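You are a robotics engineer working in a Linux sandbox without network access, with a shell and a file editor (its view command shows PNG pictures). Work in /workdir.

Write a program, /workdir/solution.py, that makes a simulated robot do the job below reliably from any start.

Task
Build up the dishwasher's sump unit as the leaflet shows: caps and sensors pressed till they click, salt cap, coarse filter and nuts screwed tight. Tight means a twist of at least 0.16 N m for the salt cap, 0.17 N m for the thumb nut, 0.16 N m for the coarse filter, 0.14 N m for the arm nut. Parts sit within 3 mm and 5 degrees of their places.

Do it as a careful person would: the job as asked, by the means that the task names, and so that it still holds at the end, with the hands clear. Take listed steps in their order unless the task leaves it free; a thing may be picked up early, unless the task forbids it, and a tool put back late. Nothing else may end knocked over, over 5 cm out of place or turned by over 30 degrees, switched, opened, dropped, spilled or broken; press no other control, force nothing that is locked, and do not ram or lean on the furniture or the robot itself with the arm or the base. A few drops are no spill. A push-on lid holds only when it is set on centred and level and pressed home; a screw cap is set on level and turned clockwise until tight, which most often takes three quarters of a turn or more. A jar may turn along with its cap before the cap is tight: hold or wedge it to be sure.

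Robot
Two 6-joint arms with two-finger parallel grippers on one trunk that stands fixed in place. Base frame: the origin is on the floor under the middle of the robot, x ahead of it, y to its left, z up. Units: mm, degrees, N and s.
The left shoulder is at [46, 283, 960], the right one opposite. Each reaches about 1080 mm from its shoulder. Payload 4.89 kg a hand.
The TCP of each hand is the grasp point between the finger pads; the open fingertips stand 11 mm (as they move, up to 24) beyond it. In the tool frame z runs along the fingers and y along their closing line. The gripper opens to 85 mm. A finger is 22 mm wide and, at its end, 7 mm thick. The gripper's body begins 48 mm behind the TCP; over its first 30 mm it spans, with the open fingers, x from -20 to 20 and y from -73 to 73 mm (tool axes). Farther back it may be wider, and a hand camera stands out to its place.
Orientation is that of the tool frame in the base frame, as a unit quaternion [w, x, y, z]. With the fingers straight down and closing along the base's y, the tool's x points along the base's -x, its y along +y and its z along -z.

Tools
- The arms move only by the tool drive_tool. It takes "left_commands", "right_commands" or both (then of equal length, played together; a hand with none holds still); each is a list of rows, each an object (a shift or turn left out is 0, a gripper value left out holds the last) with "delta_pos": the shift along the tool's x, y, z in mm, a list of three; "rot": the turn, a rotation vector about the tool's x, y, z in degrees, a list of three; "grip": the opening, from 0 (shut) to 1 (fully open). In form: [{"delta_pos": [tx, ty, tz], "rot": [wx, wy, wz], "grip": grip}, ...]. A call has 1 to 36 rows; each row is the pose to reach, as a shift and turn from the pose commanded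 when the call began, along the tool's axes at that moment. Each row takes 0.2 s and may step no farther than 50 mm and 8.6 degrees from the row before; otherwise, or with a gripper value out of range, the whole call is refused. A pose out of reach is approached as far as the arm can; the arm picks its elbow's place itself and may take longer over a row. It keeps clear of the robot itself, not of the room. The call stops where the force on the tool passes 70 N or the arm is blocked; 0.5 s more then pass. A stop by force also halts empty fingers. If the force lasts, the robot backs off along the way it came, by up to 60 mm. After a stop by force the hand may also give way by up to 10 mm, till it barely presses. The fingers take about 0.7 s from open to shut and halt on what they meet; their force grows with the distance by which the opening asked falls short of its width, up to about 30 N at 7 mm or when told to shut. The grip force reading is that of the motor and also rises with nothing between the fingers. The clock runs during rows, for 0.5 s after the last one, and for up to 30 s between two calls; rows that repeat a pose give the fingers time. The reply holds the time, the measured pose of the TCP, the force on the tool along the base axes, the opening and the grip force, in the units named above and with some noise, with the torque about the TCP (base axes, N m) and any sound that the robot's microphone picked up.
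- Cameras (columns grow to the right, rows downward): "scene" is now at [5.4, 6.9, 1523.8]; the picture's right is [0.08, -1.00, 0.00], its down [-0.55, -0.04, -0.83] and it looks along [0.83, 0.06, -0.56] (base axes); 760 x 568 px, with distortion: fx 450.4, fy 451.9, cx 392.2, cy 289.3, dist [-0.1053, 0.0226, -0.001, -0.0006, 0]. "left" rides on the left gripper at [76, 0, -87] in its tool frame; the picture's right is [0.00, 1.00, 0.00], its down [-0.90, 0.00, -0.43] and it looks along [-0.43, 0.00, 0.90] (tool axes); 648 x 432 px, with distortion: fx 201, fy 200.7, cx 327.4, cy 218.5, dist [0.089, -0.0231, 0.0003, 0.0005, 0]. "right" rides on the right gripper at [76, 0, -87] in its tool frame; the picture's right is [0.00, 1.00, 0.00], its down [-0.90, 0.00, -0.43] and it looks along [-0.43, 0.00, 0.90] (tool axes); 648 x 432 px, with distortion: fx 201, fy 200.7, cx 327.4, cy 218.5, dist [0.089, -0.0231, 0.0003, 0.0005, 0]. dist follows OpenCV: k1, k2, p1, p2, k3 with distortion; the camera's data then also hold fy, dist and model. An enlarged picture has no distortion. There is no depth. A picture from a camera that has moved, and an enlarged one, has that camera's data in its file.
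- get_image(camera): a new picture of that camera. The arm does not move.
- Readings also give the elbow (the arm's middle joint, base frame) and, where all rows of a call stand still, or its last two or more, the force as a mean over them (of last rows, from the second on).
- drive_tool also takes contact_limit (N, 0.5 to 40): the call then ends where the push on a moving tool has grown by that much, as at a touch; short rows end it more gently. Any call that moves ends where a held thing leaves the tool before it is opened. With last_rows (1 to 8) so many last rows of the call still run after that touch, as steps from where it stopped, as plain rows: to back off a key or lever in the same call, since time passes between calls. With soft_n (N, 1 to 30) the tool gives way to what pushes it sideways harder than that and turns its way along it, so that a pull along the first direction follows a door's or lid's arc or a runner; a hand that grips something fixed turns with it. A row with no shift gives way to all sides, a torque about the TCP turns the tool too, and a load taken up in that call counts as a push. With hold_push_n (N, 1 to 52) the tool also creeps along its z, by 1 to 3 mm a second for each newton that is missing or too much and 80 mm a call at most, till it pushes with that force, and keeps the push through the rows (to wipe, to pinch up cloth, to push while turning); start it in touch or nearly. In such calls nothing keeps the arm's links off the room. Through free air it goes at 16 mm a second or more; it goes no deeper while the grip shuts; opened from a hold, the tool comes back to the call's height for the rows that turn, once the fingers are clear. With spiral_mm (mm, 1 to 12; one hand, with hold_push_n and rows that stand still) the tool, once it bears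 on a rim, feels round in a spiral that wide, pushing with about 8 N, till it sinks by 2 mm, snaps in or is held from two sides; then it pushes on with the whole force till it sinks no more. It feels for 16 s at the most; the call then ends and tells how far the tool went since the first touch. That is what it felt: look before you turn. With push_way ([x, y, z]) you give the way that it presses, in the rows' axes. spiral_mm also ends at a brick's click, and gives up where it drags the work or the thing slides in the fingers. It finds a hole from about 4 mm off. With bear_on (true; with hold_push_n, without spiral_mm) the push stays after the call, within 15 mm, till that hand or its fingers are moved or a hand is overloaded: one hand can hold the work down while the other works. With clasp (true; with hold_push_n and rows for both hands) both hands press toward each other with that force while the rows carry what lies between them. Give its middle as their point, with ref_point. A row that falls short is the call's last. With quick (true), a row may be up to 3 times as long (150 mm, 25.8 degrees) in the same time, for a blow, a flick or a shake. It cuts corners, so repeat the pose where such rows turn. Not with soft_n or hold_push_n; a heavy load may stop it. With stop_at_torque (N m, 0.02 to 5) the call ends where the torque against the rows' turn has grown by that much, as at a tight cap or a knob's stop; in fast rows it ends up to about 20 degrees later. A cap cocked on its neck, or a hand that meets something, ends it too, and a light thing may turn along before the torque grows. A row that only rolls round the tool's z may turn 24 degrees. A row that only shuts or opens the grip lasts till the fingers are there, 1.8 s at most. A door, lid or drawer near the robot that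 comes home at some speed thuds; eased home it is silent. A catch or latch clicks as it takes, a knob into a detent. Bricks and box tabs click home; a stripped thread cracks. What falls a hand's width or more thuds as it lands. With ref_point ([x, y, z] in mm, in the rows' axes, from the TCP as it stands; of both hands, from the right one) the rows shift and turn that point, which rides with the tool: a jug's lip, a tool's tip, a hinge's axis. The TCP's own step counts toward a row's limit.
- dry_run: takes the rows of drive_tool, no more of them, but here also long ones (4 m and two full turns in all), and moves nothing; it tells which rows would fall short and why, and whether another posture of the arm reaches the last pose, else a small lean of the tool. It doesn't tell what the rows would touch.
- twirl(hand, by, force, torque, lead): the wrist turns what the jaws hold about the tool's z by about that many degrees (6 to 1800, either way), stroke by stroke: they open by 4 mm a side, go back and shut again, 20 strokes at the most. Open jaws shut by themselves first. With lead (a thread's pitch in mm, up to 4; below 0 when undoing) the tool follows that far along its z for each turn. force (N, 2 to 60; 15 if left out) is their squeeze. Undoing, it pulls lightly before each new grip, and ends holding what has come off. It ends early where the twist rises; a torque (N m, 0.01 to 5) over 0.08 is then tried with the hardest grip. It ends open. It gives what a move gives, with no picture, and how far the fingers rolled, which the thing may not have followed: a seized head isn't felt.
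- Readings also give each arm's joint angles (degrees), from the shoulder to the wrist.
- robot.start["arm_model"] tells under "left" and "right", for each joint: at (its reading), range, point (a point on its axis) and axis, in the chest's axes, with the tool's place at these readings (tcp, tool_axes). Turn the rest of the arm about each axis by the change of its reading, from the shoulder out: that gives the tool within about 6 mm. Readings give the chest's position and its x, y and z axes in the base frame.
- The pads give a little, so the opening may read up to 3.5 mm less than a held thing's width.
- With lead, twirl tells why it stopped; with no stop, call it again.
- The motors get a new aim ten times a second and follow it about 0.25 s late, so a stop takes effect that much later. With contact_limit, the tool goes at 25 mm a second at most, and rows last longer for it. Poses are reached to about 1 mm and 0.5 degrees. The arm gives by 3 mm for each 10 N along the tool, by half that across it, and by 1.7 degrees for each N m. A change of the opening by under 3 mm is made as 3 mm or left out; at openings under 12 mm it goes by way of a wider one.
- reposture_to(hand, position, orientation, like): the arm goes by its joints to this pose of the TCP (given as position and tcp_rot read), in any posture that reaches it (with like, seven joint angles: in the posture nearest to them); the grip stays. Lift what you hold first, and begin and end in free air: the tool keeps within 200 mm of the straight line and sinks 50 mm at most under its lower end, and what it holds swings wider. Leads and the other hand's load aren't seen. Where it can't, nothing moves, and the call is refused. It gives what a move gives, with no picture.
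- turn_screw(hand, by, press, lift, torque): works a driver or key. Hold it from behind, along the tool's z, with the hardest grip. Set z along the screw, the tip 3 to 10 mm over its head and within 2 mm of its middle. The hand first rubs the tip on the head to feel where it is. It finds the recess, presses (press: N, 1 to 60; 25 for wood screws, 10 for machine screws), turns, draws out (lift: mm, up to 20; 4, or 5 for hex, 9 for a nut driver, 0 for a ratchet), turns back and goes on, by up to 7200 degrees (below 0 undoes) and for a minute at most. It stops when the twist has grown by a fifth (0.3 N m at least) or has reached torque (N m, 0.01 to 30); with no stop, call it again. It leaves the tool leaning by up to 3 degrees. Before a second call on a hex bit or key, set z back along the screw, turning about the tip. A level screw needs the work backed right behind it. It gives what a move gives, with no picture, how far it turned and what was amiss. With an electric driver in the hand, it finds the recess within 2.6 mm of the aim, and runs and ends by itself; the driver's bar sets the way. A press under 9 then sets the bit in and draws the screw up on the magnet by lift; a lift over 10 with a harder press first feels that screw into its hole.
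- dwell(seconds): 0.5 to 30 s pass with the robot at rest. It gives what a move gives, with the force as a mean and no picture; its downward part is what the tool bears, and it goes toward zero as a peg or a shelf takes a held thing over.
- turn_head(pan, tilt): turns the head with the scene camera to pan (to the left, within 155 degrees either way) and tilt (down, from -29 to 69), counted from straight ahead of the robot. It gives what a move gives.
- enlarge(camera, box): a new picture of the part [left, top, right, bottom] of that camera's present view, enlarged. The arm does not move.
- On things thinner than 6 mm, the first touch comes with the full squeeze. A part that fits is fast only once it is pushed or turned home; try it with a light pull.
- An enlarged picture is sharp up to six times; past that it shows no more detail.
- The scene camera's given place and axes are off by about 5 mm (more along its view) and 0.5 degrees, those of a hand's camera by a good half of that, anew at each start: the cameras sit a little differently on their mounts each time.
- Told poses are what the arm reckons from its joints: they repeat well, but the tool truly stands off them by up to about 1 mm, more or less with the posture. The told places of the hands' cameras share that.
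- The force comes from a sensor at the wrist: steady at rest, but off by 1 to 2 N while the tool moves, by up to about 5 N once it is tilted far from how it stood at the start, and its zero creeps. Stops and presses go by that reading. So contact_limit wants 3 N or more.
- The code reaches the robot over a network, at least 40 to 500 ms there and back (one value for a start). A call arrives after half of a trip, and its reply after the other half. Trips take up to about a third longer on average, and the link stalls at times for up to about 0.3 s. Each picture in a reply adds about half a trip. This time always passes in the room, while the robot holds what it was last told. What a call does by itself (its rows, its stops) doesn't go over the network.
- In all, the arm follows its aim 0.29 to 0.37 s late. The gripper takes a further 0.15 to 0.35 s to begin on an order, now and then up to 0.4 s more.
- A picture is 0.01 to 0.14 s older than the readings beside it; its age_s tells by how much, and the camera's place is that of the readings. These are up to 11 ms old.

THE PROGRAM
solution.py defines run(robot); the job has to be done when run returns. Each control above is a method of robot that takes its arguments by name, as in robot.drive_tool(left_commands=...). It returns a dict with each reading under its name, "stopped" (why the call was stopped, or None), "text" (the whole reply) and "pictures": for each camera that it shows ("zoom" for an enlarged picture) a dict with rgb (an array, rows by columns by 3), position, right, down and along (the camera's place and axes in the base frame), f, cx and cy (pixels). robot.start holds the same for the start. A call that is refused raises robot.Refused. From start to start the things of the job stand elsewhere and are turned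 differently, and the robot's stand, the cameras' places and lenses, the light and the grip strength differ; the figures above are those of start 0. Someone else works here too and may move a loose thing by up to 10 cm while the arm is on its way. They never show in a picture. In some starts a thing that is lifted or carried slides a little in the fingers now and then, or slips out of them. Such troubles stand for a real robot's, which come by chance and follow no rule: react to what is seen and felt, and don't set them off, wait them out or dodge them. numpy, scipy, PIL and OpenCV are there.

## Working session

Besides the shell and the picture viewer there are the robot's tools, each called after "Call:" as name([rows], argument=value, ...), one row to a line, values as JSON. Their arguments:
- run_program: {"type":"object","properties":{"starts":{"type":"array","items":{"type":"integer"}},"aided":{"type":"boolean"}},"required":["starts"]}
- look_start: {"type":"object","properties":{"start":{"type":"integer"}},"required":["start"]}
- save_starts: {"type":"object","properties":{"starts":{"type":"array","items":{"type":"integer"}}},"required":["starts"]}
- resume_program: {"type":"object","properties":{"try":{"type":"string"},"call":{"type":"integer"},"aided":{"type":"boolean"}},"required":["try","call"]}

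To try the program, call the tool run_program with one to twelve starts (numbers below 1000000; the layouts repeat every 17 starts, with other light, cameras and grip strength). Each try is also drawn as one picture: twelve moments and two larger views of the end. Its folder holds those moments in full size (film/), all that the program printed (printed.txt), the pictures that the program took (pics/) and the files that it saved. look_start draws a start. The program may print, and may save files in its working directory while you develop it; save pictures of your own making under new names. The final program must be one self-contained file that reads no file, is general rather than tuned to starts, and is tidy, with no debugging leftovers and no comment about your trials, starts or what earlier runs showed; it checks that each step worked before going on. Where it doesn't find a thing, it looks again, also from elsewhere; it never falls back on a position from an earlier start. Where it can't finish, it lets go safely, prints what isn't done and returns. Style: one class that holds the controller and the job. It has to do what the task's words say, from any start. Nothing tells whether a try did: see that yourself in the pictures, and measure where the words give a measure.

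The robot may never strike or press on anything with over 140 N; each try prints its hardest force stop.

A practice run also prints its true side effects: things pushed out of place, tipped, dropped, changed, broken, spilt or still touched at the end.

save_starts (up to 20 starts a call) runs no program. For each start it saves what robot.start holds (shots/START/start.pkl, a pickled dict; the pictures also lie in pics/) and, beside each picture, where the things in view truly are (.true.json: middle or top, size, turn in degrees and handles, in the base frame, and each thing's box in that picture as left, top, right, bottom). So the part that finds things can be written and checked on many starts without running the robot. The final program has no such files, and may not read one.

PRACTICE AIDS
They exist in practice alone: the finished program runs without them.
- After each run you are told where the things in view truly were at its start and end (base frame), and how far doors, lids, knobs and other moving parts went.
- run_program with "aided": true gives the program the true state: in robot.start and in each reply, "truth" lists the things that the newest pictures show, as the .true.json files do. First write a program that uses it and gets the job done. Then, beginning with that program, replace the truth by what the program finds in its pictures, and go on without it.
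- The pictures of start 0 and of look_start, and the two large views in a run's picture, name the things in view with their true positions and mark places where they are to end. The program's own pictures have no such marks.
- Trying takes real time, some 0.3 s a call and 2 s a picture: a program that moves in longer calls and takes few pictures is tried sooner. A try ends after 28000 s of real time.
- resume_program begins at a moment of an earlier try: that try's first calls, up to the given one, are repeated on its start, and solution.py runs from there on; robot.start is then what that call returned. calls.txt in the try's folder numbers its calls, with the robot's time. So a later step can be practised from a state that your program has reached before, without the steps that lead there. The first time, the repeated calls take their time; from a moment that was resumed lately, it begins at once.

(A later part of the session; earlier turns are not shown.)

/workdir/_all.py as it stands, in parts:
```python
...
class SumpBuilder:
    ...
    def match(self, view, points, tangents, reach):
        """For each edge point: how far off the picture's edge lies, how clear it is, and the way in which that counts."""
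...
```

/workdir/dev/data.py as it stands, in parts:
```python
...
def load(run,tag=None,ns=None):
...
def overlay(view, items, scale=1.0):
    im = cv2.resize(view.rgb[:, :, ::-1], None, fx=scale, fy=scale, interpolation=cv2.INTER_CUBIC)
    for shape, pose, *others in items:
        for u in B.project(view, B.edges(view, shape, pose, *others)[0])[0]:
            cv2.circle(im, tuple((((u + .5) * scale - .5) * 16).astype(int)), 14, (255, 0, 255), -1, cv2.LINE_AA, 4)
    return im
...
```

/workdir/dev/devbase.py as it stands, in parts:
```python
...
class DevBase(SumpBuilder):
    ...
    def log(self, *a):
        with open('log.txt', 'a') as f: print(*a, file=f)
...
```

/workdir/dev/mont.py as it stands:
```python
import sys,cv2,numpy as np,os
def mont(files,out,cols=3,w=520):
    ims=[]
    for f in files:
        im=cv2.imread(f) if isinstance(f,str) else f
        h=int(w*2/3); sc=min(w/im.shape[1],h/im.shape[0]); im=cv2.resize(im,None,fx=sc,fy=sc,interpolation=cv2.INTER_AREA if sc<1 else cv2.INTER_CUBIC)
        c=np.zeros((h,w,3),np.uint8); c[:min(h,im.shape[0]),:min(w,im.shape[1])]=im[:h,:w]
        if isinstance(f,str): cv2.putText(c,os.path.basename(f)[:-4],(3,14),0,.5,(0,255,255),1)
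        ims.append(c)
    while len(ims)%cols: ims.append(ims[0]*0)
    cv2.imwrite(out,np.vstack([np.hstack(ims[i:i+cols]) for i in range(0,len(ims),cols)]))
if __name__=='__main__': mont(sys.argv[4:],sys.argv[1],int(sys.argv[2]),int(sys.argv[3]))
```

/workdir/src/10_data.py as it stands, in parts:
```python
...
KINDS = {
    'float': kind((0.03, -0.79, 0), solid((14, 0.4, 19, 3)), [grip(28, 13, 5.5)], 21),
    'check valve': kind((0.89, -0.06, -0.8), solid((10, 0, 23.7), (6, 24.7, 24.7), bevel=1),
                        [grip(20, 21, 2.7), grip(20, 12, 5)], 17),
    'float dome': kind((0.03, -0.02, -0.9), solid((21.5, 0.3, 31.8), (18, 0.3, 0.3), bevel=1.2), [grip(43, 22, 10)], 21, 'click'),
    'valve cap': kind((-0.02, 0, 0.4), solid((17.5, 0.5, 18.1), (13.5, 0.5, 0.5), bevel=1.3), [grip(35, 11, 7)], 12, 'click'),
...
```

```bash
cd /workdir; for s in 27 62 33 19; do echo == $s; awk '/===== 3 /,/===== 4 /' runs/016_start$s/log.txt | grep -A30 '^\* lower' | grep -v 'fit base' | cut -c1-170; done
```

```text
== 27
* lower 4 0.9 
#215 t368 r1  p[889.2  -7.6 836.2] F[-0.1, -0.1, -1.5] T0.0 w44.9/0.1 [-0.1  0.   0.9] heard: snap
*  ! 215 heard: snap
#216 t370 r3  p[888.9  -7.5 875.6] F[-0.4, -0.7, -2.4] T-0.01 w44.9/0.0  
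   fit valve cap v[95] d[-0.3  -0.05  1.46] r[-0.1  0.  -0. ] s0.89 n121 at [  61.7 -108.1    1.6] t0.1 y-0
   fit valve cap v[95] d[-0.32 -0.06  0.75] r[-0.1  0.   0. ] s0.89 n121 at [  61.7 -108.1    1.6] t0.1 y-0
* check valve cap v95 1.5 [  61.7 -108.     1.6] t0.0 y-0 
#218 t372 r2  p[895.6  -4.8 878.7] F[0.3, -0.7, -1.5] T0.0 w0.0/20.3  
#219 t374 r3 cont=8 p[895.6  -4.8 857.7] F[0.0, -1.0, -0.7] T0.01 w0.0/19.9  
#220 t376 r6 cont=5 p[895.7  -4.6 852.8] F[-0.7, -0.7, 3.5] T0.0 w0.0/16.3  
#221 t378 r3  p[895.7  -4.8 879.3] F[-0.1, -0.9, -2.0] T-0.03 w0.0/20.4  
#222 t380 r1  p[895.7  -4.7 879.3] F[-0.2, -0.8, -2.2] T-0.02 w85.2/0.0  
* press True 
   fit valve cap v[96] d[-0.26 -0.02  1.48] r[-0.1 -0.1 -0. ] s0.88 n121 at [  61.7 -108.     1.2] t0.1 y-0
   fit valve cap v[96] d[-0.3  -0.04 -0.33] r[-0.1 -0.1  0. ] s0.88 n121 at [  61.7 -108.     1.3] t0.1 y-0
* check valve cap v96 1.5 [  61.7 -108.     1.2] t0.0 y-0 
* ===== 4 heat probe call 223 t 380
== 62
* lower 4 1.3 
#144 t237 r1  p[890.1 -58.4 836.6] F[-1.0, 0.2, 1.4] T-0.01 w45.6/0.1 [ 0.1 -0.   1.4] heard: snap
*  ! 144 heard: snap
#145 t238 r3  p[890.3 -58.3 876.8] F[-1.1, 0.0, 1.3] T-0.03 w45.6/0.0  
   fit valve cap v[65] d[-0.08  0.06  1.59] r[-0.1 -0.  -0. ] s0.81 n123 at [  61.9 -107.9    1.5] t0.1 y10
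   fit valve cap v[65] d[-0.11  0.05  0.09] r[-0.1 -0.   0. ] s0.81 n123 at [  61.9 -108.     1.5] t0.1 y10
* check valve cap v65 1.6 [  61.9 -107.9    1.5] t0.0 y10 
#147 t241 r2  p[897.7 -55.9 880. ] F[-1.5, -0.1, 0.8] T-0.02 w0.0/19.5  
#148 t242 r3 cont=8 p[897.9 -55.7 858.5] F[-1.2, -0.1, 1.2] T0.0 w0.0/19.9  
#149 t245 r6 cont=5 p[897.5 -55.7 853.9] F[-0.7, 0.0, 1.9] T0.0 w0.0/17.3  force@6
#150 t246 r3  p[897.9 -55.7 883.6] F[-0.8, 0.0, 0.4] T-0.01 w0.0/19.4  
#151 t248 r1  p[897.9 -55.7 883.7] F[-0.9, 0.1, 0.7] T-0.01 w85.3/0.1  
* press True 
   fit valve cap v[66] d[-0.06  0.06  1.74] r[ 0.  -0.1 -0. ] s0.78 n122 at [  61.9 -107.9    1.7] t0.1 y10
   fit valve cap v[66] d[-0.08  0.05  0.21] r[ 0.  -0.1 -0. ] s0.78 n122 at [  61.9 -107.9    1.7] t0.1 y10
* check valve cap v66 1.8 [  61.9 -108.     1.7] t0.0 y10 
* ===== 4 heat probe call 152 t 248
== 33
* lower 4 0.5 
#154 t317 l1  p[983.5  47.7 835.4] F[-1.0, 2.3, -0.4] T-0.1 w44.8/0.0 [0.  0.3 0.5] 
#155 t318 l3  p[983.7  47.6 875.4] F[-0.7, 2.7, -1.3] T-0.14 w44.8/0.1  
   fit valve cap v[69] d[0.03 0.2  2.24] r[-0.1  0.  -0. ] s0.89 n73 at [  62.  -107.8    2.2] t0.1 y-90
   fit valve cap v[69] d[0.03 0.2  1.75] r[-0.1  0.   0. ] s0.89 n73 at [  62.  -107.8    2.3] t0.1 y-90
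* check valve cap v69 2.3 [  62.  -107.8    2.3] t0.0 y-90 
#157 t321 l2  p[988.2  44.5 881.7] F[-1.4, 2.3, -1.2] T-0.09 w0.0/25.3  
#158 t323 l3 cont=8 p[987.9  44.4 860. ] F[-1.2, 2.5, -0.2] T-0.1 w0.0/25.4  
#159 t325 l6 cont=5 p[987.9  44.5 854.6] F[-1.2, 2.6, 2.3] T-0.11 w0.0/26.4  
#160 t329 l12 cont=20 p[988.2  44.4 853. ] F[-4.6, 3.8, 17.6] T-0.12 w0.0/26.9  heard: snap
*  ! 160 heard: snap
#161 t330 l3  p[988.1  44.6 870.3] F[-1.0, 2.2, -1.1] T-0.1 w0.0/25.3  
#162 t333 l1  p[988.1  44.6 870.3] F[-1.1, 2.2, -1.1] T-0.1 w85.0/0.1  
* press True 
   fit valve cap v[70] d[ 0.05 -0.06  1.42] r[ 0.1  0.1 -0. ] s0.89 n75 at [  62.1 -108.1    1.3] t0.2 y-90
   fit valve cap v[70] d[ 0.09 -0.11 -0.75] r[-0.   0.1  0. ] s0.89 n76 at [  62.1 -108.1    1.5] t0.1 y-90
* check valve cap v70 1.4 [  62.1 -108.1    1.3] t0.0 y-90 
* ===== 4 heat probe call 163 t 333
== 19
* lower 4 1.0 
#173 t326 r1  p[ 892.8 -107.8  837.4] F[0.5, -0.5, 1.0] T0.01 w44.7/0.1 [0.4 0.1 1. ] 
#174 t327 r3  p[ 893.1 -107.5  877. ] F[0.4, -0.7, -0.8] T-0.01 w44.7/0.0  
   fit valve cap v[77] d[-0.13  0.02  1.48] r[-0.2 -0.  -0. ] s0.87 n120 at [  61.9 -108.     1.3] t0.2 y80
   fit valve cap v[77] d[-0.15  0.02  0.31] r[-0.2  0.  -0. ] s0.87 n119 at [  61.9 -108.     1.3] t0.2 y80
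* check valve cap v77 1.5 [  61.9 -108.     1.3] t0.0 y80 
#176 t330 r2  p[ 892.  -107.6  878.2] F[1.1, -1.2, -0.8] T0.0 w0.0/25.0  
#177 t332 r3 cont=8 p[ 891.8 -107.4  857.4] F[0.4, -0.7, 0.5] T0.01 w0.0/25.0  
#178 t334 r6 cont=5 p[ 892.1 -107.4  852.4] F[0.6, -0.6, 1.8] T0.0 w0.0/25.4  force@6
#179 t338 r12 cont=20 p[ 891.9 -107.5  850.8] F[-3.6, -1.9, 19.7] T0.01 w0.0/25.3  heard: snap
*  ! 179 heard: snap
#180 t340 r3  p[ 892.2 -107.8  869.7] F[-0.2, -1.3, -0.7] T0.0 w0.0/24.1  
#181 t342 r1  p[ 892.1 -107.8  869.7] F[-0.2, -1.2, -0.8] T0.0 w85.2/0.0  
* press True 
   fit valve cap v[78] d[-0.23 -0.19  0.01] r[-0.4 -0.   0. ] s0.77 n89 at [  61.8 -108.2    0.1] t0.4 y80
   fit valve cap v[78] d[-0.29 -0.18 -1.19] r[-0.4  0.   0. ] s0.77 n90 at [  61.7 -108.2    0.1] t0.4 y80
* check valve cap v78 0.1 [  61.7 -108.1    0.1] t0.0 y80 
* ===== 4 heat probe call 182 t 342
```

```bash
cd /workdir; for s in 20 33; do echo == $s; awk '/===== 6 /,/===== 7 /' runs/016_start$s/log.txt | grep -v 'fit ' | tail -16 | cut -c1-150; done; echo == 29;  awk '/===== 6 /,/===== 7 /' runs/016_start29/log.txt | grep -A24 '^\* plan ' | cut -c1-150
```

```text
== 20
#320 t644 l23 stop=0.24 p[940.9  23.6 835.1] F[2.4, -1.9, 1.5] T0.01 w47.7/40.6  
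   turned False 110
#321 t648 l8 quic=1 p[934.8  11.3 835.3] F[0.2, -0.7, 0.1] T0.03 w56.4/0.1  
#322 t650 l1  p[934.9  11.  835.7] F[0.6, -1.0, 2.3] T0.04 w47.1/40.7  
#323 t656 l23 stop=0.24 p[939.7  23.5 834.3] F[2.7, 0.5, -0.3] T-0.25 w47.1/40.6  torque@22
   turned True 104
#324 t658 l8 quic=1 p[935.7  11.2 834.6] F[-0.1, -0.3, -0.1] T-0.02 w56.1/0.2  
#327 t664 l1  p[935.6  11.3 834.9] F[0.1, -0.3, 0.0] T-0.01 w48.0/40.8  
#328 t665 l2  p[935.4  11.7 834.9] F[2.0, -1.7, 0.1] T0.44 w48.0/40.6  
#329 t667 l2  p[934.9  12.2 835.1] F[1.1, -2.0, -0.4] T0.64 w48.0/39.6  
* tighten 0.58 7 grip39.6 [-2 -2 -3 46 66]
#330 t668 l1  p[934.9  12.4 835.2] F[0.0, -0.4, 0.0] T-0.01 w56.4/0.1  
#331 t670 l3  p[935.   12.2 875.4] F[0.1, -1.0, -0.4] T0.04 w56.4/0.0  
* screw True after 0.00 
* check salt cap v127 0.1 [ 62.  -35.    0.2] t0.0 y13 
* ===== 7 diverter disc call 332 t 670
== 33
#302 t602 l18 stop=0.24 p[986.9 120.5 833.9] F[-3.0, 1.6, -0.5] T-0.22 w47.6/35.8  torque@13
   turned True 56
#303 t604 l6 quic=1 p[986.5 110.9 834.7] F[1.8, 1.9, 0.0] T-0.04 w56.3/0.0  
#306 t609 l1  p[986.1 111.  834.9] F[2.7, 2.2, 2.2] T-0.05 w47.9/36.8  
#307 t611 l2  p[985.8 111.4 835.1] F[2.9, 2.8, 2.6] T0.17 w47.9/36.8  
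#308 t612 l2  p[985.5 111.8 835. ] F[6.2, 2.6, 1.3] T0.1 w47.9/36.1  
#309 t614 l2  p[985.  112.5 834.8] F[2.9, 3.1, 0.5] T0.13 w47.9/36.9  
#310 t615 l2  p[984.5 112.9 834.8] F[1.5, 1.8, 0.2] T0.19 w47.6/36.3  
#311 t617 l2  p[984.6 113.1 834.7] F[1.0, 2.2, -0.2] T0.18 w47.6/34.3  
#312 t618 l2  p[984.7 113.6 834.6] F[1.7, 1.8, -0.1] T0.62 w47.2/35.0  
* tighten 0.43 23 grip35.0 [-5 -5 -4 16 10 11 18 16 61]
#313 t620 l1  p[984.6 114.  834.6] F[1.0, 2.1, -0.3] T-0.14 w56.0/0.0  
#314 t621 l3  p[984.7 113.8 874.1] F[0.7, 2.6, -0.5] T-0.18 w56.0/0.0  
* screw True after 0.00 
* check salt cap v99 0.0 [ 62. -35.  -0.] t0.0 y-62 
* ===== 7 diverter disc call 315 t 621
== 29
* plan right grip48 open58 lean30 merit8.3 tipz7.1 take30 put30 goal [ 62. -35.   0.] t0.0 y-30 
#306 t514 r22  p[ 965.8 -168.9  823.6] F[0.5, -0.4, 0.4] T0.04 w58.0/0.1  
   fit salt cap v[135] d[ 0.22  0.11 -0.27] r[ 0. -0.  0.] s0.59 n100 at [  90.3 -261.7  -60.3] t0.0 y0
#308 t517 r1 cont=8 p[ 965.9 -170.   787. ] F[0.6, -1.2, -0.2] T0.05 w58.0/0.0  
#309 t519 r4 cont=6 p[ 966.1 -169.6  773. ] F[0.8, -1.3, 0.5] T0.06 w58.0/0.1  
#310 t521 r1  p[ 966.1 -169.7  773.1] F[0.7, -1.4, 0.7] T0.05 w47.5/40.7  
   fit salt cap v[136] d[ 0.23  0.53 -0.19] r[-0.   0.1  0. ] s0.67 n86 at [  90.  -262.   -60.8] t0.1 y0
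   fit salt cap v[136] d[-0.4  -0.1  -0.97] r[-0.   5.2  0. ] s0.71 n84 at [  90.4 -260.7  -61.7] t5.2 y0
#312 t523 r3  p[ 966.  -169.9  817.8] F[0.8, -0.9, -0.6] T0.05 w47.5/40.8 [  27.3 -227.3  -16. ] 
#313 t526 r12  p[934.5  60.9 853. ] F[0.2, 0.0, 0.2] T-0.01 w47.5/40.1 [-1.1  1.  19.2] 
   fit salt cap v[137] d[ 0.02 -0.1  -0.09] r[-0.  0. -0.] s0.68 n84 at [ 61.2 -34.   19.2] t0.1 y-30
   fit salt cap v[137] d[-0.24  0.06 -0.82] r[-0.   2.1  0. ] s0.71 n86 at [ 61.7 -33.6  18.3] t2.1 y-30
   fit base v[138] d[0.35 0.62 0.2 ] r[ 0.  0. -0.] s0.82 n152 at [0.4 0.6 0.2] t0.0 y-0
#316 t528 r1  p[934.7  61.9 846.7] F[0.0, 0.0, -0.3] T0.01 w47.5/40.5 [-0.9  1.4 12.8] 
#317 t530 r9 cont=4 p[934.3  61.2 844.1] F[-0.3, 0.0, 1.1] T-0.02 w47.5/40.9 [-1.3  0.7 10.2] force@4
* lower 4 10.2 
#318 t531 r8 cont=8 p[935.3  61.4 844.1] F[0.1, 0.3, 0.7] T-0.03 w47.5/40.9 [-0.3  0.9 10.2] force@5
* lower 8 10.2 
#319 t533 r2  p[935.1  61.  852.9] F[0.1, 0.0, -0.2] T-0.02 w47.5/40.5 [-0.5  0.5 19. ] 
#320 t535 r6  p[936.   60.  853.7] F[0.2, -0.3, -0.5] T0.02 w47.5/41.1 [ 0.3 -0.5 19.7] 
   fit salt cap v[139] d[ 0.09 -0.06 -0.11] r[-0.  0. -0.] s0.68 n84 at [ 62.  -35.2  19.3] t0.3 y-30
   fit salt cap v[139] d[ 0.6  -0.44 -1.88] r[ 0.  -2.5 -0. ] s0.79 n84 at [ 60.9 -35.6  17.5] t2.7 y-30
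   fit base v[140] d[-0.07  0.02  0.11] r[0. 0. 0.] s0.85 n152 at [-0.1  0.   0.1] t0.0 y0
#323 t536 r1  p[936.7  60.3 849.3] F[-0.2, 0.1, 0.5] T-0.04 w47.5/41.0 [ 0.7  0.5 13.3] 
#324 t539 r9 cont=4 p[935.2  59.  838.8] F[0.4, 0.2, 0.2] T-0.01 w47.5/40.3 [-0.9 -0.9  2.8] force@7
```

```bash
cd /workdir; awk '/===== 8 /,/===== 9 /' runs/016_start29/log.txt | cut -c1-140 | grep -vE '^#[0-9]+ t[0-9]+ [lr][0-9]+  p.*w85' | head -96
```

```text
* ===== 8 diverter cover call 443 t 728
#444 t731 l10  p[887.9 474.4 890.9] F[0.4, 0.3, 0.2] T-0.01 w84.8/0.0  
#447 t734 l5  p[827.4 331.9 896.4] F[-0.1, 1.3, -0.8] T-0.11 w84.8/0.0  
* inspect diverter cover v152-153 [-35.6 274.6 -60. ] t0.0 y0 -> [-35.9 274.6 -60. ] t0.0 y0 s0.67/0.66 cpu0
* plan left grip28 open38 lean0 merit11.8 tipz26.0 take0 put0 goal [12. 42.  0.] t0.0 y0 
#449 t737 l7  p[844.  375.2 847.6] F[-0.3, 0.3, 1.0] T0.02 w38.0/0.1  
   fit diverter cover v[154] d[-0.16 -0.01  0.01] r[0.  0.  0.1] s0.71 n445 at [-36.  274.6 -60. ] t0.0 y0
#451 t740 l1 cont=8 p[844.5 375.1 812. ] F[-0.1, -0.5, 0.8] T0.02 w38.0/0.1  
#452 t742 l4 cont=6 p[844.4 375.1 798. ] F[-0.2, 0.8, 0.3] T0.02 w38.0/0.0  
#453 t744 l1  p[844.3 375.  798. ] F[-1.1, 0.5, 1.2] T0.01 w28.1/40.7  
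   fit diverter cover v[155] d[-0.14 -0.31  0.06] r[ 0.1  0.1 -0. ] s0.62 n334 at [-35.9 274.3 -59.6] t0.1 y0
   fit diverter cover v[155] d[-0.07 -0.01  0.65] r[ 0.1  0.2 -0. ] s0.62 n335 at [-36.1 274.3 -59. ] t0.3 y0
#455 t745 l3  p[845.  375.2 843.2] F[-0.5, 0.3, -1.0] T-0.01 w28.1/40.6 [-46.4 232.6 -14.4] 
#456 t749 l12  p[890.3 142.2 896.5] F[-0.7, 0.4, -0.4] T0.02 w28.1/40.6 [-1.1 -0.5 38.9] 
   fit diverter cover v[156] d[-0.56  0.03 -0.27] r[ 0.1 -0.1 -0.1] s0.59 n329 at [10.6 41.8 38.1] t0.1 y-1
   fit diverter cover v[156] d[ 0.45  0.01 -1.29] r[0.2 0.4 0.1] s0.63 n332 at [10.7 41.9 36.8] t0.4 y-0
   fit base v[157] d[-0.04  0.36 -0.11] r[-0. -0. -0.] s0.89 n75 at [-0.   0.4 -0.1] t0.0 y-0
#459 t750 l1  p[891.7 142.6 889.8] F[-0.8, 0.5, -0.4] T0.02 w28.1/40.4 [ 0.1 -0.2 31.5] 
#460 t753 l9 cont=4 p[891.4 142.3 874. ] F[-0.6, 0.8, 0.0] T0.01 w28.1/40.9 [-0.2 -0.5 15.7] 
#461 t756 l9 cont=4 p[891.6 142.9 860.8] F[-0.6, 0.2, 0.7] T0.02 w28.1/41.0 [-0.   0.   2.5] force@9
* lower 4 2.5 
#462 t758 l4 cont=8 p[891.6 142.9 860.8] F[-0.4, 0.6, 1.5] T0.02 w28.1/40.8 [-0.   0.   2.5] force@4
* lower 8 2.5 
#463 t760 l5  p[891.1 143.  896.8] F[-0.3, 0.5, -1.1] T-0.01 w28.1/41.2 [-0.5  0.2 38.5] 
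#464 t762 l6  p[891.5 143.  897. ] F[-0.8, 0.2, 0.1] T0.03 w28.1/41.3 [-0.1  0.2 38.7] 
   fit diverter cover v[158] d[ 0.49 -0.01 -0.12] r[-0.   0.4  1. ] s0.58 n329 at [11.8 41.7 38.6] t0.4 y1
   fit diverter cover v[158] d[ 1.06  0.02 -2.35] r[-0.   1.8  0. ] s0.63 n331 at [11.8 41.7 36.3] t2.2 y1
   fit base v[159] d[-0.11 -0.36  0.  ] r[-0. -0. -0.] s0.91 n73 at [-0.1 -0.4  0. ] t0.0 y-0
#467 t764 l1  p[890.8 143.6 890. ] F[0.3, 0.3, 0.3] T0.0 w28.1/41.2 [-0.5  0.4 31.6] 
#468 t766 l9 cont=4 p[891.6 143.1 874.1] F[-0.8, 0.8, 0.7] T0.03 w28.1/41.2 [ 0.2  0.  15.7] 
#469 t769 l9 cont=4 p[891.6 143.  863.3] F[-1.1, 0.1, 1.4] T0.04 w28.1/41.1 [ 0.2 -0.1  4.9] force@9
* lower 4 4.9 
#470 t771 l5 cont=8 p[891.1 142.8 861.6] F[-1.2, 0.5, 1.5] T0.03 w28.1/40.7 [-0.2 -0.3  3.2] force@5
* lower 8 3.2 
#471 t788 l3 hold=8 spir=3 p[890.2 143.1 861.5] F[1.8, -3.6, 1.8] T-0.2 w28.1/41.2 [-1.8 -0.2  3.1] the left tool went since the first touch
#472 t790 l5  p[890.2 145.3 896.7] F[-1.0, 0.2, -0.2] T0.0 w28.1/41.5 [ 0.   2.4 38.3] 
#473 t792 l6  p[889.1 142.4 897.4] F[-0.8, 0.9, -0.1] T0.02 w28.1/40.7 [-0.2 -0.5 39. ] 
   fit diverter cover v[160] d[ 0.54 -0.01 -0.31] r[ 0.  -0.8  0.2] s0.55 n334 at [10.7 41.7 38.9] t0.8 y0
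   fit diverter cover v[160] d[ 0.55 -0.02 -1.79] r[-0.   0.1  0. ] s0.61 n338 at [11.2 41.7 37.1] t0.7 y0
   fit base v[161] d[-0.07  0.11  0.03] r[-0. -0.  0.] s0.91 n75 at [-0.1  0.1  0. ] t0.0 y0
#476 t794 l1  p[890.6 142.6 891. ] F[0.0, 0.9, 0.5] T0.03 w28.1/41.2 [ 0.  -0.2 32.4] 
#477 t797 l9 cont=4 p[890.6 142.7 875.2] F[-1.2, 0.9, 0.4] T0.01 w28.1/40.7 [ 0.  -0.1 16.6] 
#478 t800 l9 cont=4 p[890.4 142.4 861.4] F[0.0, 0.7, 1.1] T0.02 w28.1/40.6 [-0.3 -0.4  2.8] force@9
* lower 4 2.8 
#479 t801 l4 cont=8 p[890.8 142.4 861.2] F[-0.1, 0.6, 1.3] T0.03 w28.1/40.7 [ 0.1 -0.4  2.6] force@4
* lower 8 2.6 
#480 t809 l3 hold=8 spir=3 p[890.9 142.4 861.2] F[-1.0, 1.0, 1.6] T0.04 w28.1/40.5 [ 0.3 -0.4  2.6] the left tool went since the first touch
*  ! 480 the left tool went since the first touch: [0.1, 0.1, 0.0] | stopped in row 3 (left hand): it sank and bears again, or is held from 
#481 t811 l5  p[890.8 142.3 897. ] F[-0.6, 0.7, -0.3] T0.0 w28.1/40.9 [-0.1 -0.1 38.4] 
#482 t814 l12  p[844.3 375.7 823.5] F[-0.9, 0.7, 0.4] T0.03 w28.1/40.7 [ 0.4  0.1 24.9] 
#483 t816 l9 cont=4 p[843.7 375.5 807.2] F[-0.7, 0.6, 0.2] T0.03 w28.1/41.3 [-0.2 -0.1  8.6] 
#484 t818 l7 cont=4 p[844.  375.5 801.7] F[-0.7, 0.5, 1.5] T0.02 w28.1/40.9 [ 0.2 -0.1  3.1] force@6
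* lower 4 3.1 
#485 t820 l1  p[844.  375.5 801.7] F[-0.6, 0.6, 0.6] T0.03 w38.3/0.2 [ 0.2 -0.1  3.1] 
#486 t821 l3  p[843.5 375.3 841.8] F[-0.8, 0.4, 0.1] T0.0 w38.3/0.1  
* inspect diverter cover v163-164 [-35.6 274.3 -56.9] t0.2 y-0 -> [-35.4 274.3 -60. ] t0.0 y0 s0.67/0.67 cpu0
* plan left grip28 open38 lean0 merit11.8 tipz26.0 take0 put0 goal [12. 42.  0.] t0.0 y0 
#492 t829 l7  p[844.5 374.6 849. ] F[-0.5, 1.1, 1.0] T0.02 w38.0/0.1  
   fit diverter cover v[165] d[-0.01  0.17 -0.02] r[ 0.  0. -0.] s0.72 n442 at [-35.4 274.5 -60. ] t0.0 y0
#494 t832 l1 cont=8 p[845.6 374.9 812.6] F[-1.3, 1.2, 1.1] T0.0 w38.0/0.1  
#495 t834 l4 cont=6 p[845.9 375.3 799.2] F[0.2, 0.8, 1.4] T0.02 w38.0/0.0  
#496 t835 l1  p[845.8 375.2 799.2] F[-0.6, 0.4, 1.3] T0.03 w28.1/40.7  
   fit diverter cover v[166] d[ 0.21 -0.23  0.02] r[ 0.1 -0.   0.1] s0.63 n333 at [-35.2 274.3 -59.5] t0.1 y0
   fit diverter cover v[166] d[-0.06 -0.01  0.77] r[ 0.   0.2 -0. ] s0.63 n327 at [-35.4 274.3 -58.7] t0.2 y0
#498 t837 l3  p[845.5 375.1 844.3] F[-1.2, 0.8, -0.5] T0.0 w28.1/40.9 [-46.7 232.4 -14.4] 
#499 t840 l12  p[892.7 142.5 897. ] F[-1.3, 0.5, 0.3] T0.02 w28.1/40.4 [ 0.3 -0.2 38.3] 
   fit diverter cover v[167] d[-0.   -0.01  0.  ] r[ 0.1  0.1 -0.8] s0.49 n332 at [12.2 41.6 37.8] t0.3 y-1
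   fit diverter cover v[167] d[ 0.18 -0.    0.31] r[0.1 0.6 0.1] s0.50 n331 at [12.1 41.6 38.1] t0.9 y-1
   fit base v[168] d[ 0.14 -0.22 -0.09] r[-0. -0. -0.] s0.91 n73 at [ 0.1 -0.2 -0.1] t0.0 y-0
#502 t842 l1  p[892.5 142.5 890.3] F[-0.6, 0.7, 0.0] T0.02 w28.1/40.6 [ 0.4 -0.2 31.3] 
#503 t843 l9 cont=4 p[892.5 142.6 889.7] F[-0.4, 1.0, 1.3] T0.02 w28.1/40.8 [ 0.3 -0.1 30.7] force@4
* lower 4 30.7 
#504 t845 l9 cont=8 p[892.4 142.6 889.5] F[-1.0, 1.0, 1.7] T0.01 w28.1/41.3 [ 0.2 -0.1 30.5] force@5
* lower 8 30.5 
#505 t846 l2  p[892.3 142.5 897.5] F[-0.9, -0.2, -0.7] T-0.01 w28.1/41.0 [ 0.2 -0.2 38.5] 
#506 t848 l6  p[892.6 143.2 897.7] F[-0.9, 0.2, -0.1] T0.02 w28.1/40.5 [ 0.2  0.5 38.7] 
   fit diverter cover v[169] d[-0.    0.   -0.01] r[ 0.1  0.2 -0.7] s0.49 n331 at [12.  42.7 38.7] t0.5 y-0
   fit diverter cover v[169] d[0.31 0.01 0.13] r[ 0.   0.8 -0.1] s0.50 n328 at [11.8 42.7 38.9] t1.3 y-1
   fit base v[170] d[0.   0.19 0.01] r[-0. -0.  0.] s0.91 n71 at [0.  0.2 0. ] t0.0 y0
#509 t850 l1  p[892.7 143.4 891.1] F[-0.1, 0.7, 0.8] T0.02 w28.1/40.8 [ 0.2  0.8 32.1] 
#510 t852 l9 cont=4 p[892.5 143.2 889.3] F[0.2, 0.2, 1.9] T0.02 w28.1/40.9 [ 0.2  0.6 30.3] force@4
* lower 4 30.3 
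#511 t853 l9 cont=8 p[892.4 143.1 889.3] F[-0.3, 0.8, 2.0] T0.03 w28.1/40.9 [ 0.1  0.5 30.3] force@5
* lower 8 30.3 
#512 t862 l3 hold=8 spir=3 p[888.7 146.6 884.2] F[-0.8, 0.3, 2.0] T0.0 w28.1/41.1 [-1.4  4.  25.2] the left tool went since the first touch:
*  ! 512 the left tool went since the first touch: [-3.7, 3.6, -5.2] | stopped in row 3 (left hand): it sank and bears again, or is held fro
#513 t863 l2  p[888.6 146.6 897.3] F[-0.7, 0.6, -0.6] T-0.02 w28.1/41.2 [-0.1  0.1 38.3] 
#514 t865 l6  p[890.9 147.2 897.8] F[-0.7, 0.3, 0.4] T0.02 w28.1/40.4 [ 0.2  0.3 38.8] 
   fit diverter cover v[171] d[ 0.03 -0.16 -0.19] r[ 0.  -0.7 -0.2] s0.38 n342 at [11.2 46.2 38.5] t0.8 y-0
   fit diverter cover v[171] d[-0.02  0.12  0.12] r[ 0.2 -1.9  0.2] s0.48 n335 at [12.4 46.5 38.7] t2.6 y0
   fit base v[172] d[-0.    0.05  0.06] r[-0.  0.  0.] s0.89 n69 at [0.  0.1 0.1] t0.0 y0
#517 t867 l1  p[893.2 142.9 890.5] F[-1.1, 0.4, -0.3] T0.02 w28.1/40.7 [ 0.5  0.3 31.4] 
#518 t869 l9 cont=4 p[893.  142.9 890.1] F[-0.8, 0.3, 1.0] T0.01 w27.5/41.4 [ 0.3  0.1 31. ] force@4
* lower 4 31.0 
#519 t870 l9 cont=8 p[892.9 143.1 889.2] F[-0.7, 0.3, 2.1] T0.01 w27.5/40.8 [ 0.1  0.3 30.1] force@5
* lower 8 30.1 
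```

```bash
cd /workdir; export OMP_NUM_THREADS=1; cat > /tmp/a.py <<'E'
import sys; sys.path.insert(0,'/workdir/dev')
from data import *
vs=load('016_start29',ns=[155,158,166,167,169,171])
k=KINDS['diverter cover']
ims=[cv2.resize(overlay(v,[(k.shape,v.fits[0][1])]),(540,360)) for v in vs]
cv2.imwrite('/tmp/m.png',np.vstack([np.hstack(ims[:3]),np.hstack(ims[3:])]))
E
python3 /tmp/a.py
```

```text
(no output)
```

View /tmp/m.png

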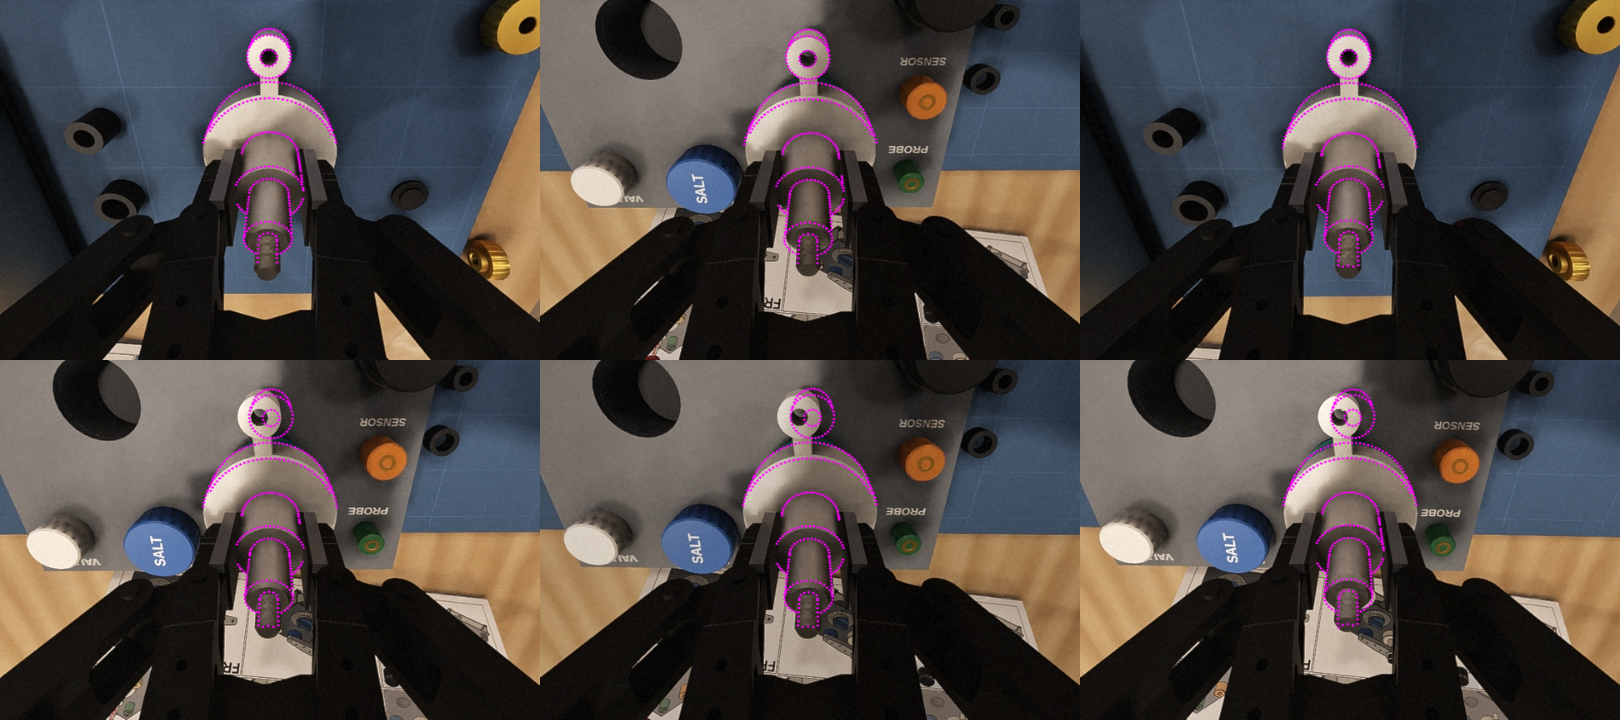

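```bash
cd /workdir; cat > dev/inhand.py <<'E'
import re,glob,sys
for d in sorted(sum((glob.glob(f'/workdir/runs/{p}') for p in sys.argv[1:]),[])):
    L=open(d+'/log.txt').read().split('\n'); first=None; out=[]
    for i,l in enumerate(L[:-1]):
        if l.startswith('* plan '): first=None
        p=r'\s+fit (.*) v\[(\d+)\] d\[(.*?)\] r\[(.*?)\] s([\d.]+)'
        a,b=re.match(p,l),re.match(p,L[i+1])
        if a and b and a[1]==b[1]!='base' and a[2]==b[2] and not L[i+2].startswith('* check') and not L[i-1].strip().startswith('fit base'):
            s=float(a[5]); t=float(b[5])
            if first is None: first=s; tag='pick'
            else: tag='hov'
            if t>s+.035 or s<first-.07: out.append(f"  {tag} {a[1]} v{a[2]} {first} {s} {t} d{[round(float(x),1) for x in b[3].split()]} r{[round(float(x)) for x in b[4].split()]}")
    print(d.split('/')[-1]); print('\n'.join(out))
E
python3 dev/inhand.py '01[56]_*'
```

```text
015_start0
  hov check valve v61 0.83 0.84 0.88 d[-0.0, 0.0, -0.0] r[0, -1, 0]
  hov salt cap v116 0.82 0.78 0.84 d[0.1, 0.0, -1.0] r[0, 0, 0]
  pick bearing ring v191 0.72 0.72 0.77 d[-0.2, -0.0, 0.4] r[0, -2, 0]
015_start11

015_start4
  hov salt cap v142 0.78 0.56 0.81 d[1.2, -0.1, -2.9] r[0, 1, 0]
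  hov spray arm v219 0.9 0.78 0.78 d[0.0, 0.0, -0.1] r[0, 0, 0]
015_start9
  hov valve cap v125 0.9 0.81 0.8 d[-0.1, 0.0, 0.1] r[0, 0, 0]
  pick thumb nut v176 0.76 0.76 0.81 d[-0.6, 0.1, 0.9] r[0, 0, 0]
  hov spray arm v241 0.89 0.79 0.79 d[-0.0, 0.0, 0.0] r[0, 0, 0]
016_start18
  hov salt cap v102 0.72 0.66 0.83 d[-0.3, 0.1, -2.5] r[0, 0, 0]
  pick thumb nut v146 0.7 0.7 0.76 d[-1.3, 0.1, 1.5] r[0, 0, 0]
  hov thumb nut v147 0.7 0.68 0.81 d[0.5, 0.0, -0.7] r[0, -1, 0]
  hov thumb nut v149 0.7 0.7 0.76 d[-0.3, -0.0, 0.2] r[0, 3, 0]
  pick thumb nut v158 0.64 0.64 0.71 d[-0.1, 0.1, -2.3] r[0, 0, 0]
016_start19
  pick diverter disc v119 0.72 0.72 0.76 d[-0.3, -0.0, 0.5] r[0, 0, 0]
  pick thumb nut v135 0.78 0.78 0.82 d[-1.4, 0.0, 1.3] r[0, 0, 0]
016_start20
  hov valve cap v88 0.77 0.77 0.81 d[-0.7, -0.1, -0.3] r[0, -4, 0]
  hov spray arm v206 0.85 0.44 0.78 d[2.0, -0.1, -1.3] r[0, -4, 1]
016_start23
  pick bearing ring v195 0.83 0.83 0.87 d[-0.1, -0.0, 0.3] r[0, -2, 0]
  hov spray arm v209 0.8 0.67 0.67 d[-0.1, 0.0, 0.2] r[0, 0, 0]
016_start27

016_start29
  hov valve cap v87 0.75 0.71 0.8 d[-0.6, -0.0, -0.4] r[0, -4, 0]
  pick salt cap v136 0.67 0.67 0.71 d[-0.4, -0.1, -1.0] r[0, 5, 0]
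  hov salt cap v139 0.67 0.68 0.79 d[0.6, -0.4, -1.9] r[0, -2, 0]
  hov diverter cover v156 0.62 0.59 0.63 d[0.5, 0.0, -1.3] r[0, 0, 0]
  hov diverter cover v158 0.62 0.58 0.63 d[1.1, 0.0, -2.4] r[0, 2, 0]
  hov diverter cover v160 0.62 0.55 0.61 d[0.6, -0.0, -1.8] r[0, 0, 0]
  hov diverter cover v167 0.63 0.49 0.5 d[0.2, -0.0, 0.3] r[0, 1, 0]
  hov diverter cover v169 0.63 0.49 0.5 d[0.3, 0.0, 0.1] r[0, 1, 0]
  hov diverter cover v171 0.63 0.38 0.48 d[-0.0, 0.1, 0.1] r[0, -2, 0]
  pick thumb nut v186 0.8 0.8 0.85 d[-0.9, -0.0, 1.0] r[0, 0, 0]
  pick thumb nut v192 0.78 0.78 0.84 d[-1.0, -0.0, 1.0] r[0, 0, 0]
016_start33
  hov valve cap v67 0.79 0.73 0.78 d[-0.5, -0.1, -2.3] r[0, 2, 0]
  pick salt cap v95 0.78 0.78 0.83 d[-0.2, 0.0, -1.4] r[0, 0, 0]
  pick thumb nut v135 0.74 0.74 0.78 d[-0.5, 0.0, 0.8] r[0, -1, 0]
016_start62
  hov heat probe v72 0.67 0.74 0.78 d[0.4, 0.0, -0.7] r[0, 0, 0]
  hov spray arm v188 0.76 0.67 0.67 d[-0.0, 0.0, 0.1] r[0, 0, 0]
  pick arm nut v195 0.65 0.65 0.71 d[-0.3, 0.1, -0.3] r[0, -6, 0]
```

```bash
cd /workdir; export OMP_NUM_THREADS=1; grep -B2 'check coarse' runs/016_start{23,27,20}/log.txt | grep -v 'fit base' | cut -c1-170 | cut -d/ -f2- | tail -22; cat > /tmp/a.py <<'E'
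import sys,re; sys.path.insert(0,'/workdir/dev')
from data import *
k=KINDS['coarse filter']; ims=[]
for run in ('016_start23','016_start20'):
    n=int(re.findall(r'check coarse filter v(\d+)',open(f'/workdir/runs/{run}/log.txt').read())[-1])
    v=load(run,ns=[n])[0]
    ims+=[cv2.resize(overlay(v,[(k.shape,v.fits[i][1])],2)[150:750,250:1050],None,fx=.95,fy=.95) for i in (1,2)]
cv2.imwrite('/tmp/m.png',np.vstack([np.hstack(ims[:2]),np.hstack(ims[2:])]))
E
python3 /tmp/a.py
```

```text
016_start23/log.txt-   fit coarse filter v[188] d[ 0.06 -0.08  0.45] r[ 0.2 -0.1  0.2] s0.63 n204 at [-35.9 -62.1 -21.8] t0.3 y21
016_start23/log.txt:* check coarse filter v188 5.2 [-36.  -62.3 -21.8] t0.0 y21 
--
016_start23/log.txt-   fit coarse filter v[189] d[ 0.26 -0.03  0.88] r[ 0.2 -0.3  0.2] s0.62 n199 at [-35.7 -62.  -26. ] t0.4 y-152
016_start23/log.txt-   fit coarse filter v[189] d[0.22 0.04 0.21] r[ 0.4 -0.7  0.3] s0.63 n202 at [-35.8 -62.  -24.5] t0.8 y-152
016_start23/log.txt:* check coarse filter v189 2.4 [-36.3 -62.2 -24.5] t0.0 y-152 
--
016_start27/log.txt-   fit coarse filter v[206] d[ 0.29 -0.04  4.16] r[ 0.1 -0.1  0.1] s0.55 n197 at [-35.7 -62.  -22.8] t0.2 y20
016_start27/log.txt-   fit coarse filter v[206] d[ 0.34 -0.07  0.66] r[ 0.  -0.4  0.1] s0.59 n198 at [-35.7 -62.1 -21.4] t0.4 y20
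016_start27/log.txt:* check coarse filter v206 5.6 [-36.  -62.1 -21.4] t0.0 y20 
--
016_start27/log.txt-   fit coarse filter v[207] d[0.27 0.   0.59] r[ 0.2 -0.4  1. ] s0.61 n177 at [-35.7 -62.  -26.5] t0.5 y-154
016_start27/log.txt-   fit coarse filter v[207] d[ 0.23 -0.15 -0.58] r[ 0.  -0.4  1.2] s0.62 n205 at [-35.8 -62.1 -24.9] t0.4 y-154
016_start27/log.txt:* check coarse filter v207 2.2 [-36.1 -62.2 -24.9] t0.0 y-154 
--
016_start20/log.txt-   fit coarse filter v[185] d[0.18 0.65 1.99] r[ 1.3 -0.8 -1.5] s0.43 n254 at [-35.8 -61.3 -24.5] t1.6 y168
016_start20/log.txt-   fit coarse filter v[185] d[ 0.04 -0.25 -0.87] r[ 0.2 -0.7 -4.6] s0.47 n258 at [-35.9 -62.2 -21.5] t0.7 y165
016_start20/log.txt:* check coarse filter v185 4.9 [-36.4 -62.3 -21.5] t0.0 y165 
--
016_start20/log.txt-   fit coarse filter v[186] d[0.12 0.09 0.33] r[ 0.2  0.1 -0.2] s0.62 n196 at [-35.9 -61.9 -26.7] t0.2 y-17
016_start20/log.txt-   fit coarse filter v[186] d[ 0.22 -0.03 -1.47] r[ 0.  -0.1 -0.1] s0.61 n200 at [-35.8 -62.  -26. ] t0.1 y-17
016_start20/log.txt:* check coarse filter v186 0.3 [-35.8 -62.1 -26.7] t0.0 y-17 
```

View /tmp/m.png

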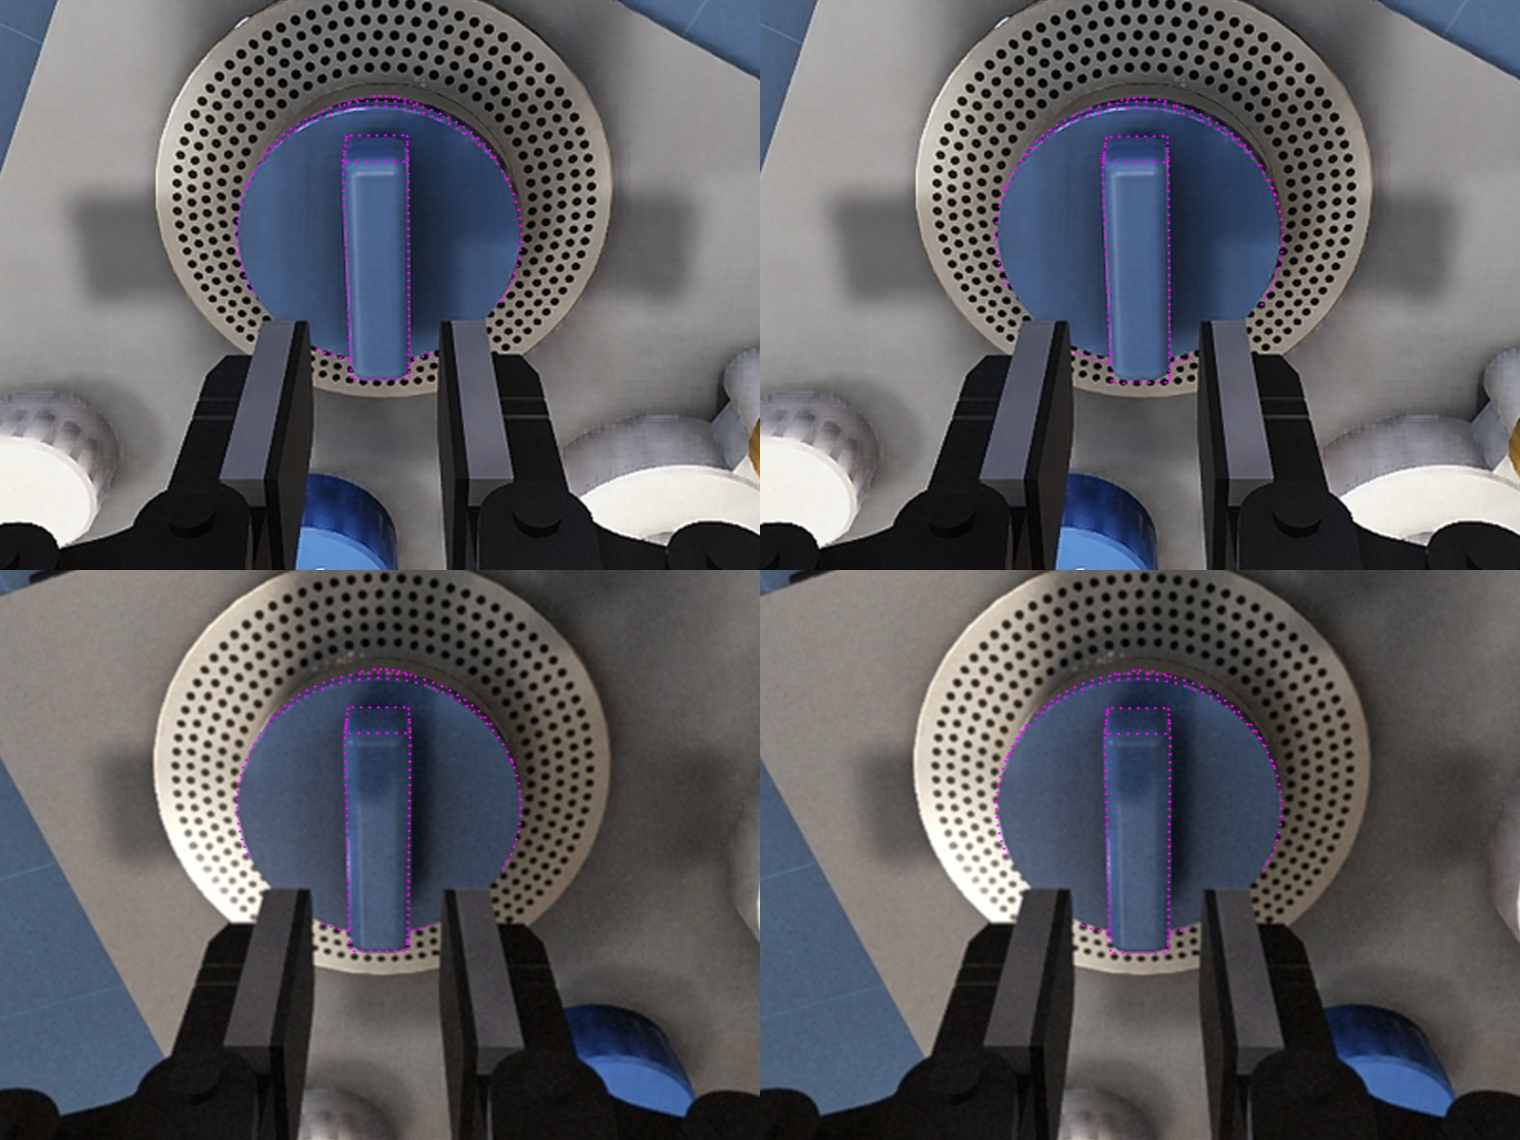

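```bash
cd /workdir; for f in runs/*/log.txt; do grep -H -B1 -E '^#.*left the tool' $f | sed -E 's/runs\///; s/\/log.txt//; s/; the commanded pose.*//; s/\(\w+ hand\): the held thing//' | cut -c1-190; done; grep -c thud runs/01[56]*/log.txt | grep -v ':0'
```

```text
011_start45-   fit thumb nut v[28] d[ 0.19 -0.07  0.01] r[ 0.   -0.03 -0.  ] score 0.88 at [-16.73 347.84 -59.89]
011_start45:#71 t106 2.7s l drive3  p[813.5 398.3 821.3] F[-0.4, -0.4, -0.6] T[0.08, -0.06, 0.0] w0.0/22.5 [-78.58 306.09 -34.69] stopped in row 3  left the tool
011_start62-#33 t47 3.3s r drive3  p[ 751.1 -150.1  866.3] F[-0.2, -0.3, -0.4] T[0.03, -0.03, -0.02] w49.1/23.4 [ -43.84 -138.26   34.57] 
011_start62:#34 t49 4.1s r drive9  p[795.6 -12.2 906.7] F[0.0, -0.6, 0.4] T[0.09, -0.01, -0.01] w38.4/0.0 [-0.   -0.64 74.97] stopped in row 7  left the tool
015_start4-#159 t296 r3  p[ 907.  -256.2  819.8] F[0.6, 0.1, -1.1] T-0.02 w34.7/30.6 [ 14.9 -99.6 -14.9] 
015_start4:#160 t298 r9  p[ 901.1 -215.5  880.6] F[0.6, -0.4, 0.5] T-0.02 w13.2/1.4 [  9.  -59.   45.9] stopped in row 5  left the tool
016_start29-   fit thumb nut v[186] d[-0.93 -0.01  0.98] r[ 0.  -0.1  0. ] s0.85 n73 at [-98.  381.2 -58.9] t0.2 y-0
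016_start29:#562 t956 l3  p[780.5 481.5 821.9] F[-1.0, -0.3, -0.1] T-0.02 w0.0/31.8 [-159.   339.2  -34.7] stopped in row 3  left the tool
016_start33-#715 t1353 l3  p[800.2 443.5 820.9] F[-1.0, 0.6, -1.2] T0.0 w23.1/36.4 [-92.5 252.8 -35.9] 
016_start33:#716 t1355 l13  p[826.3 370.5 881.6] F[-0.9, 0.1, 0.2] T0.01 w0.0/27.5 [-66.5 179.9  24.8] heard: thud | stopped in row 6  left the tool
runs/016_start33/log.txt:2
```

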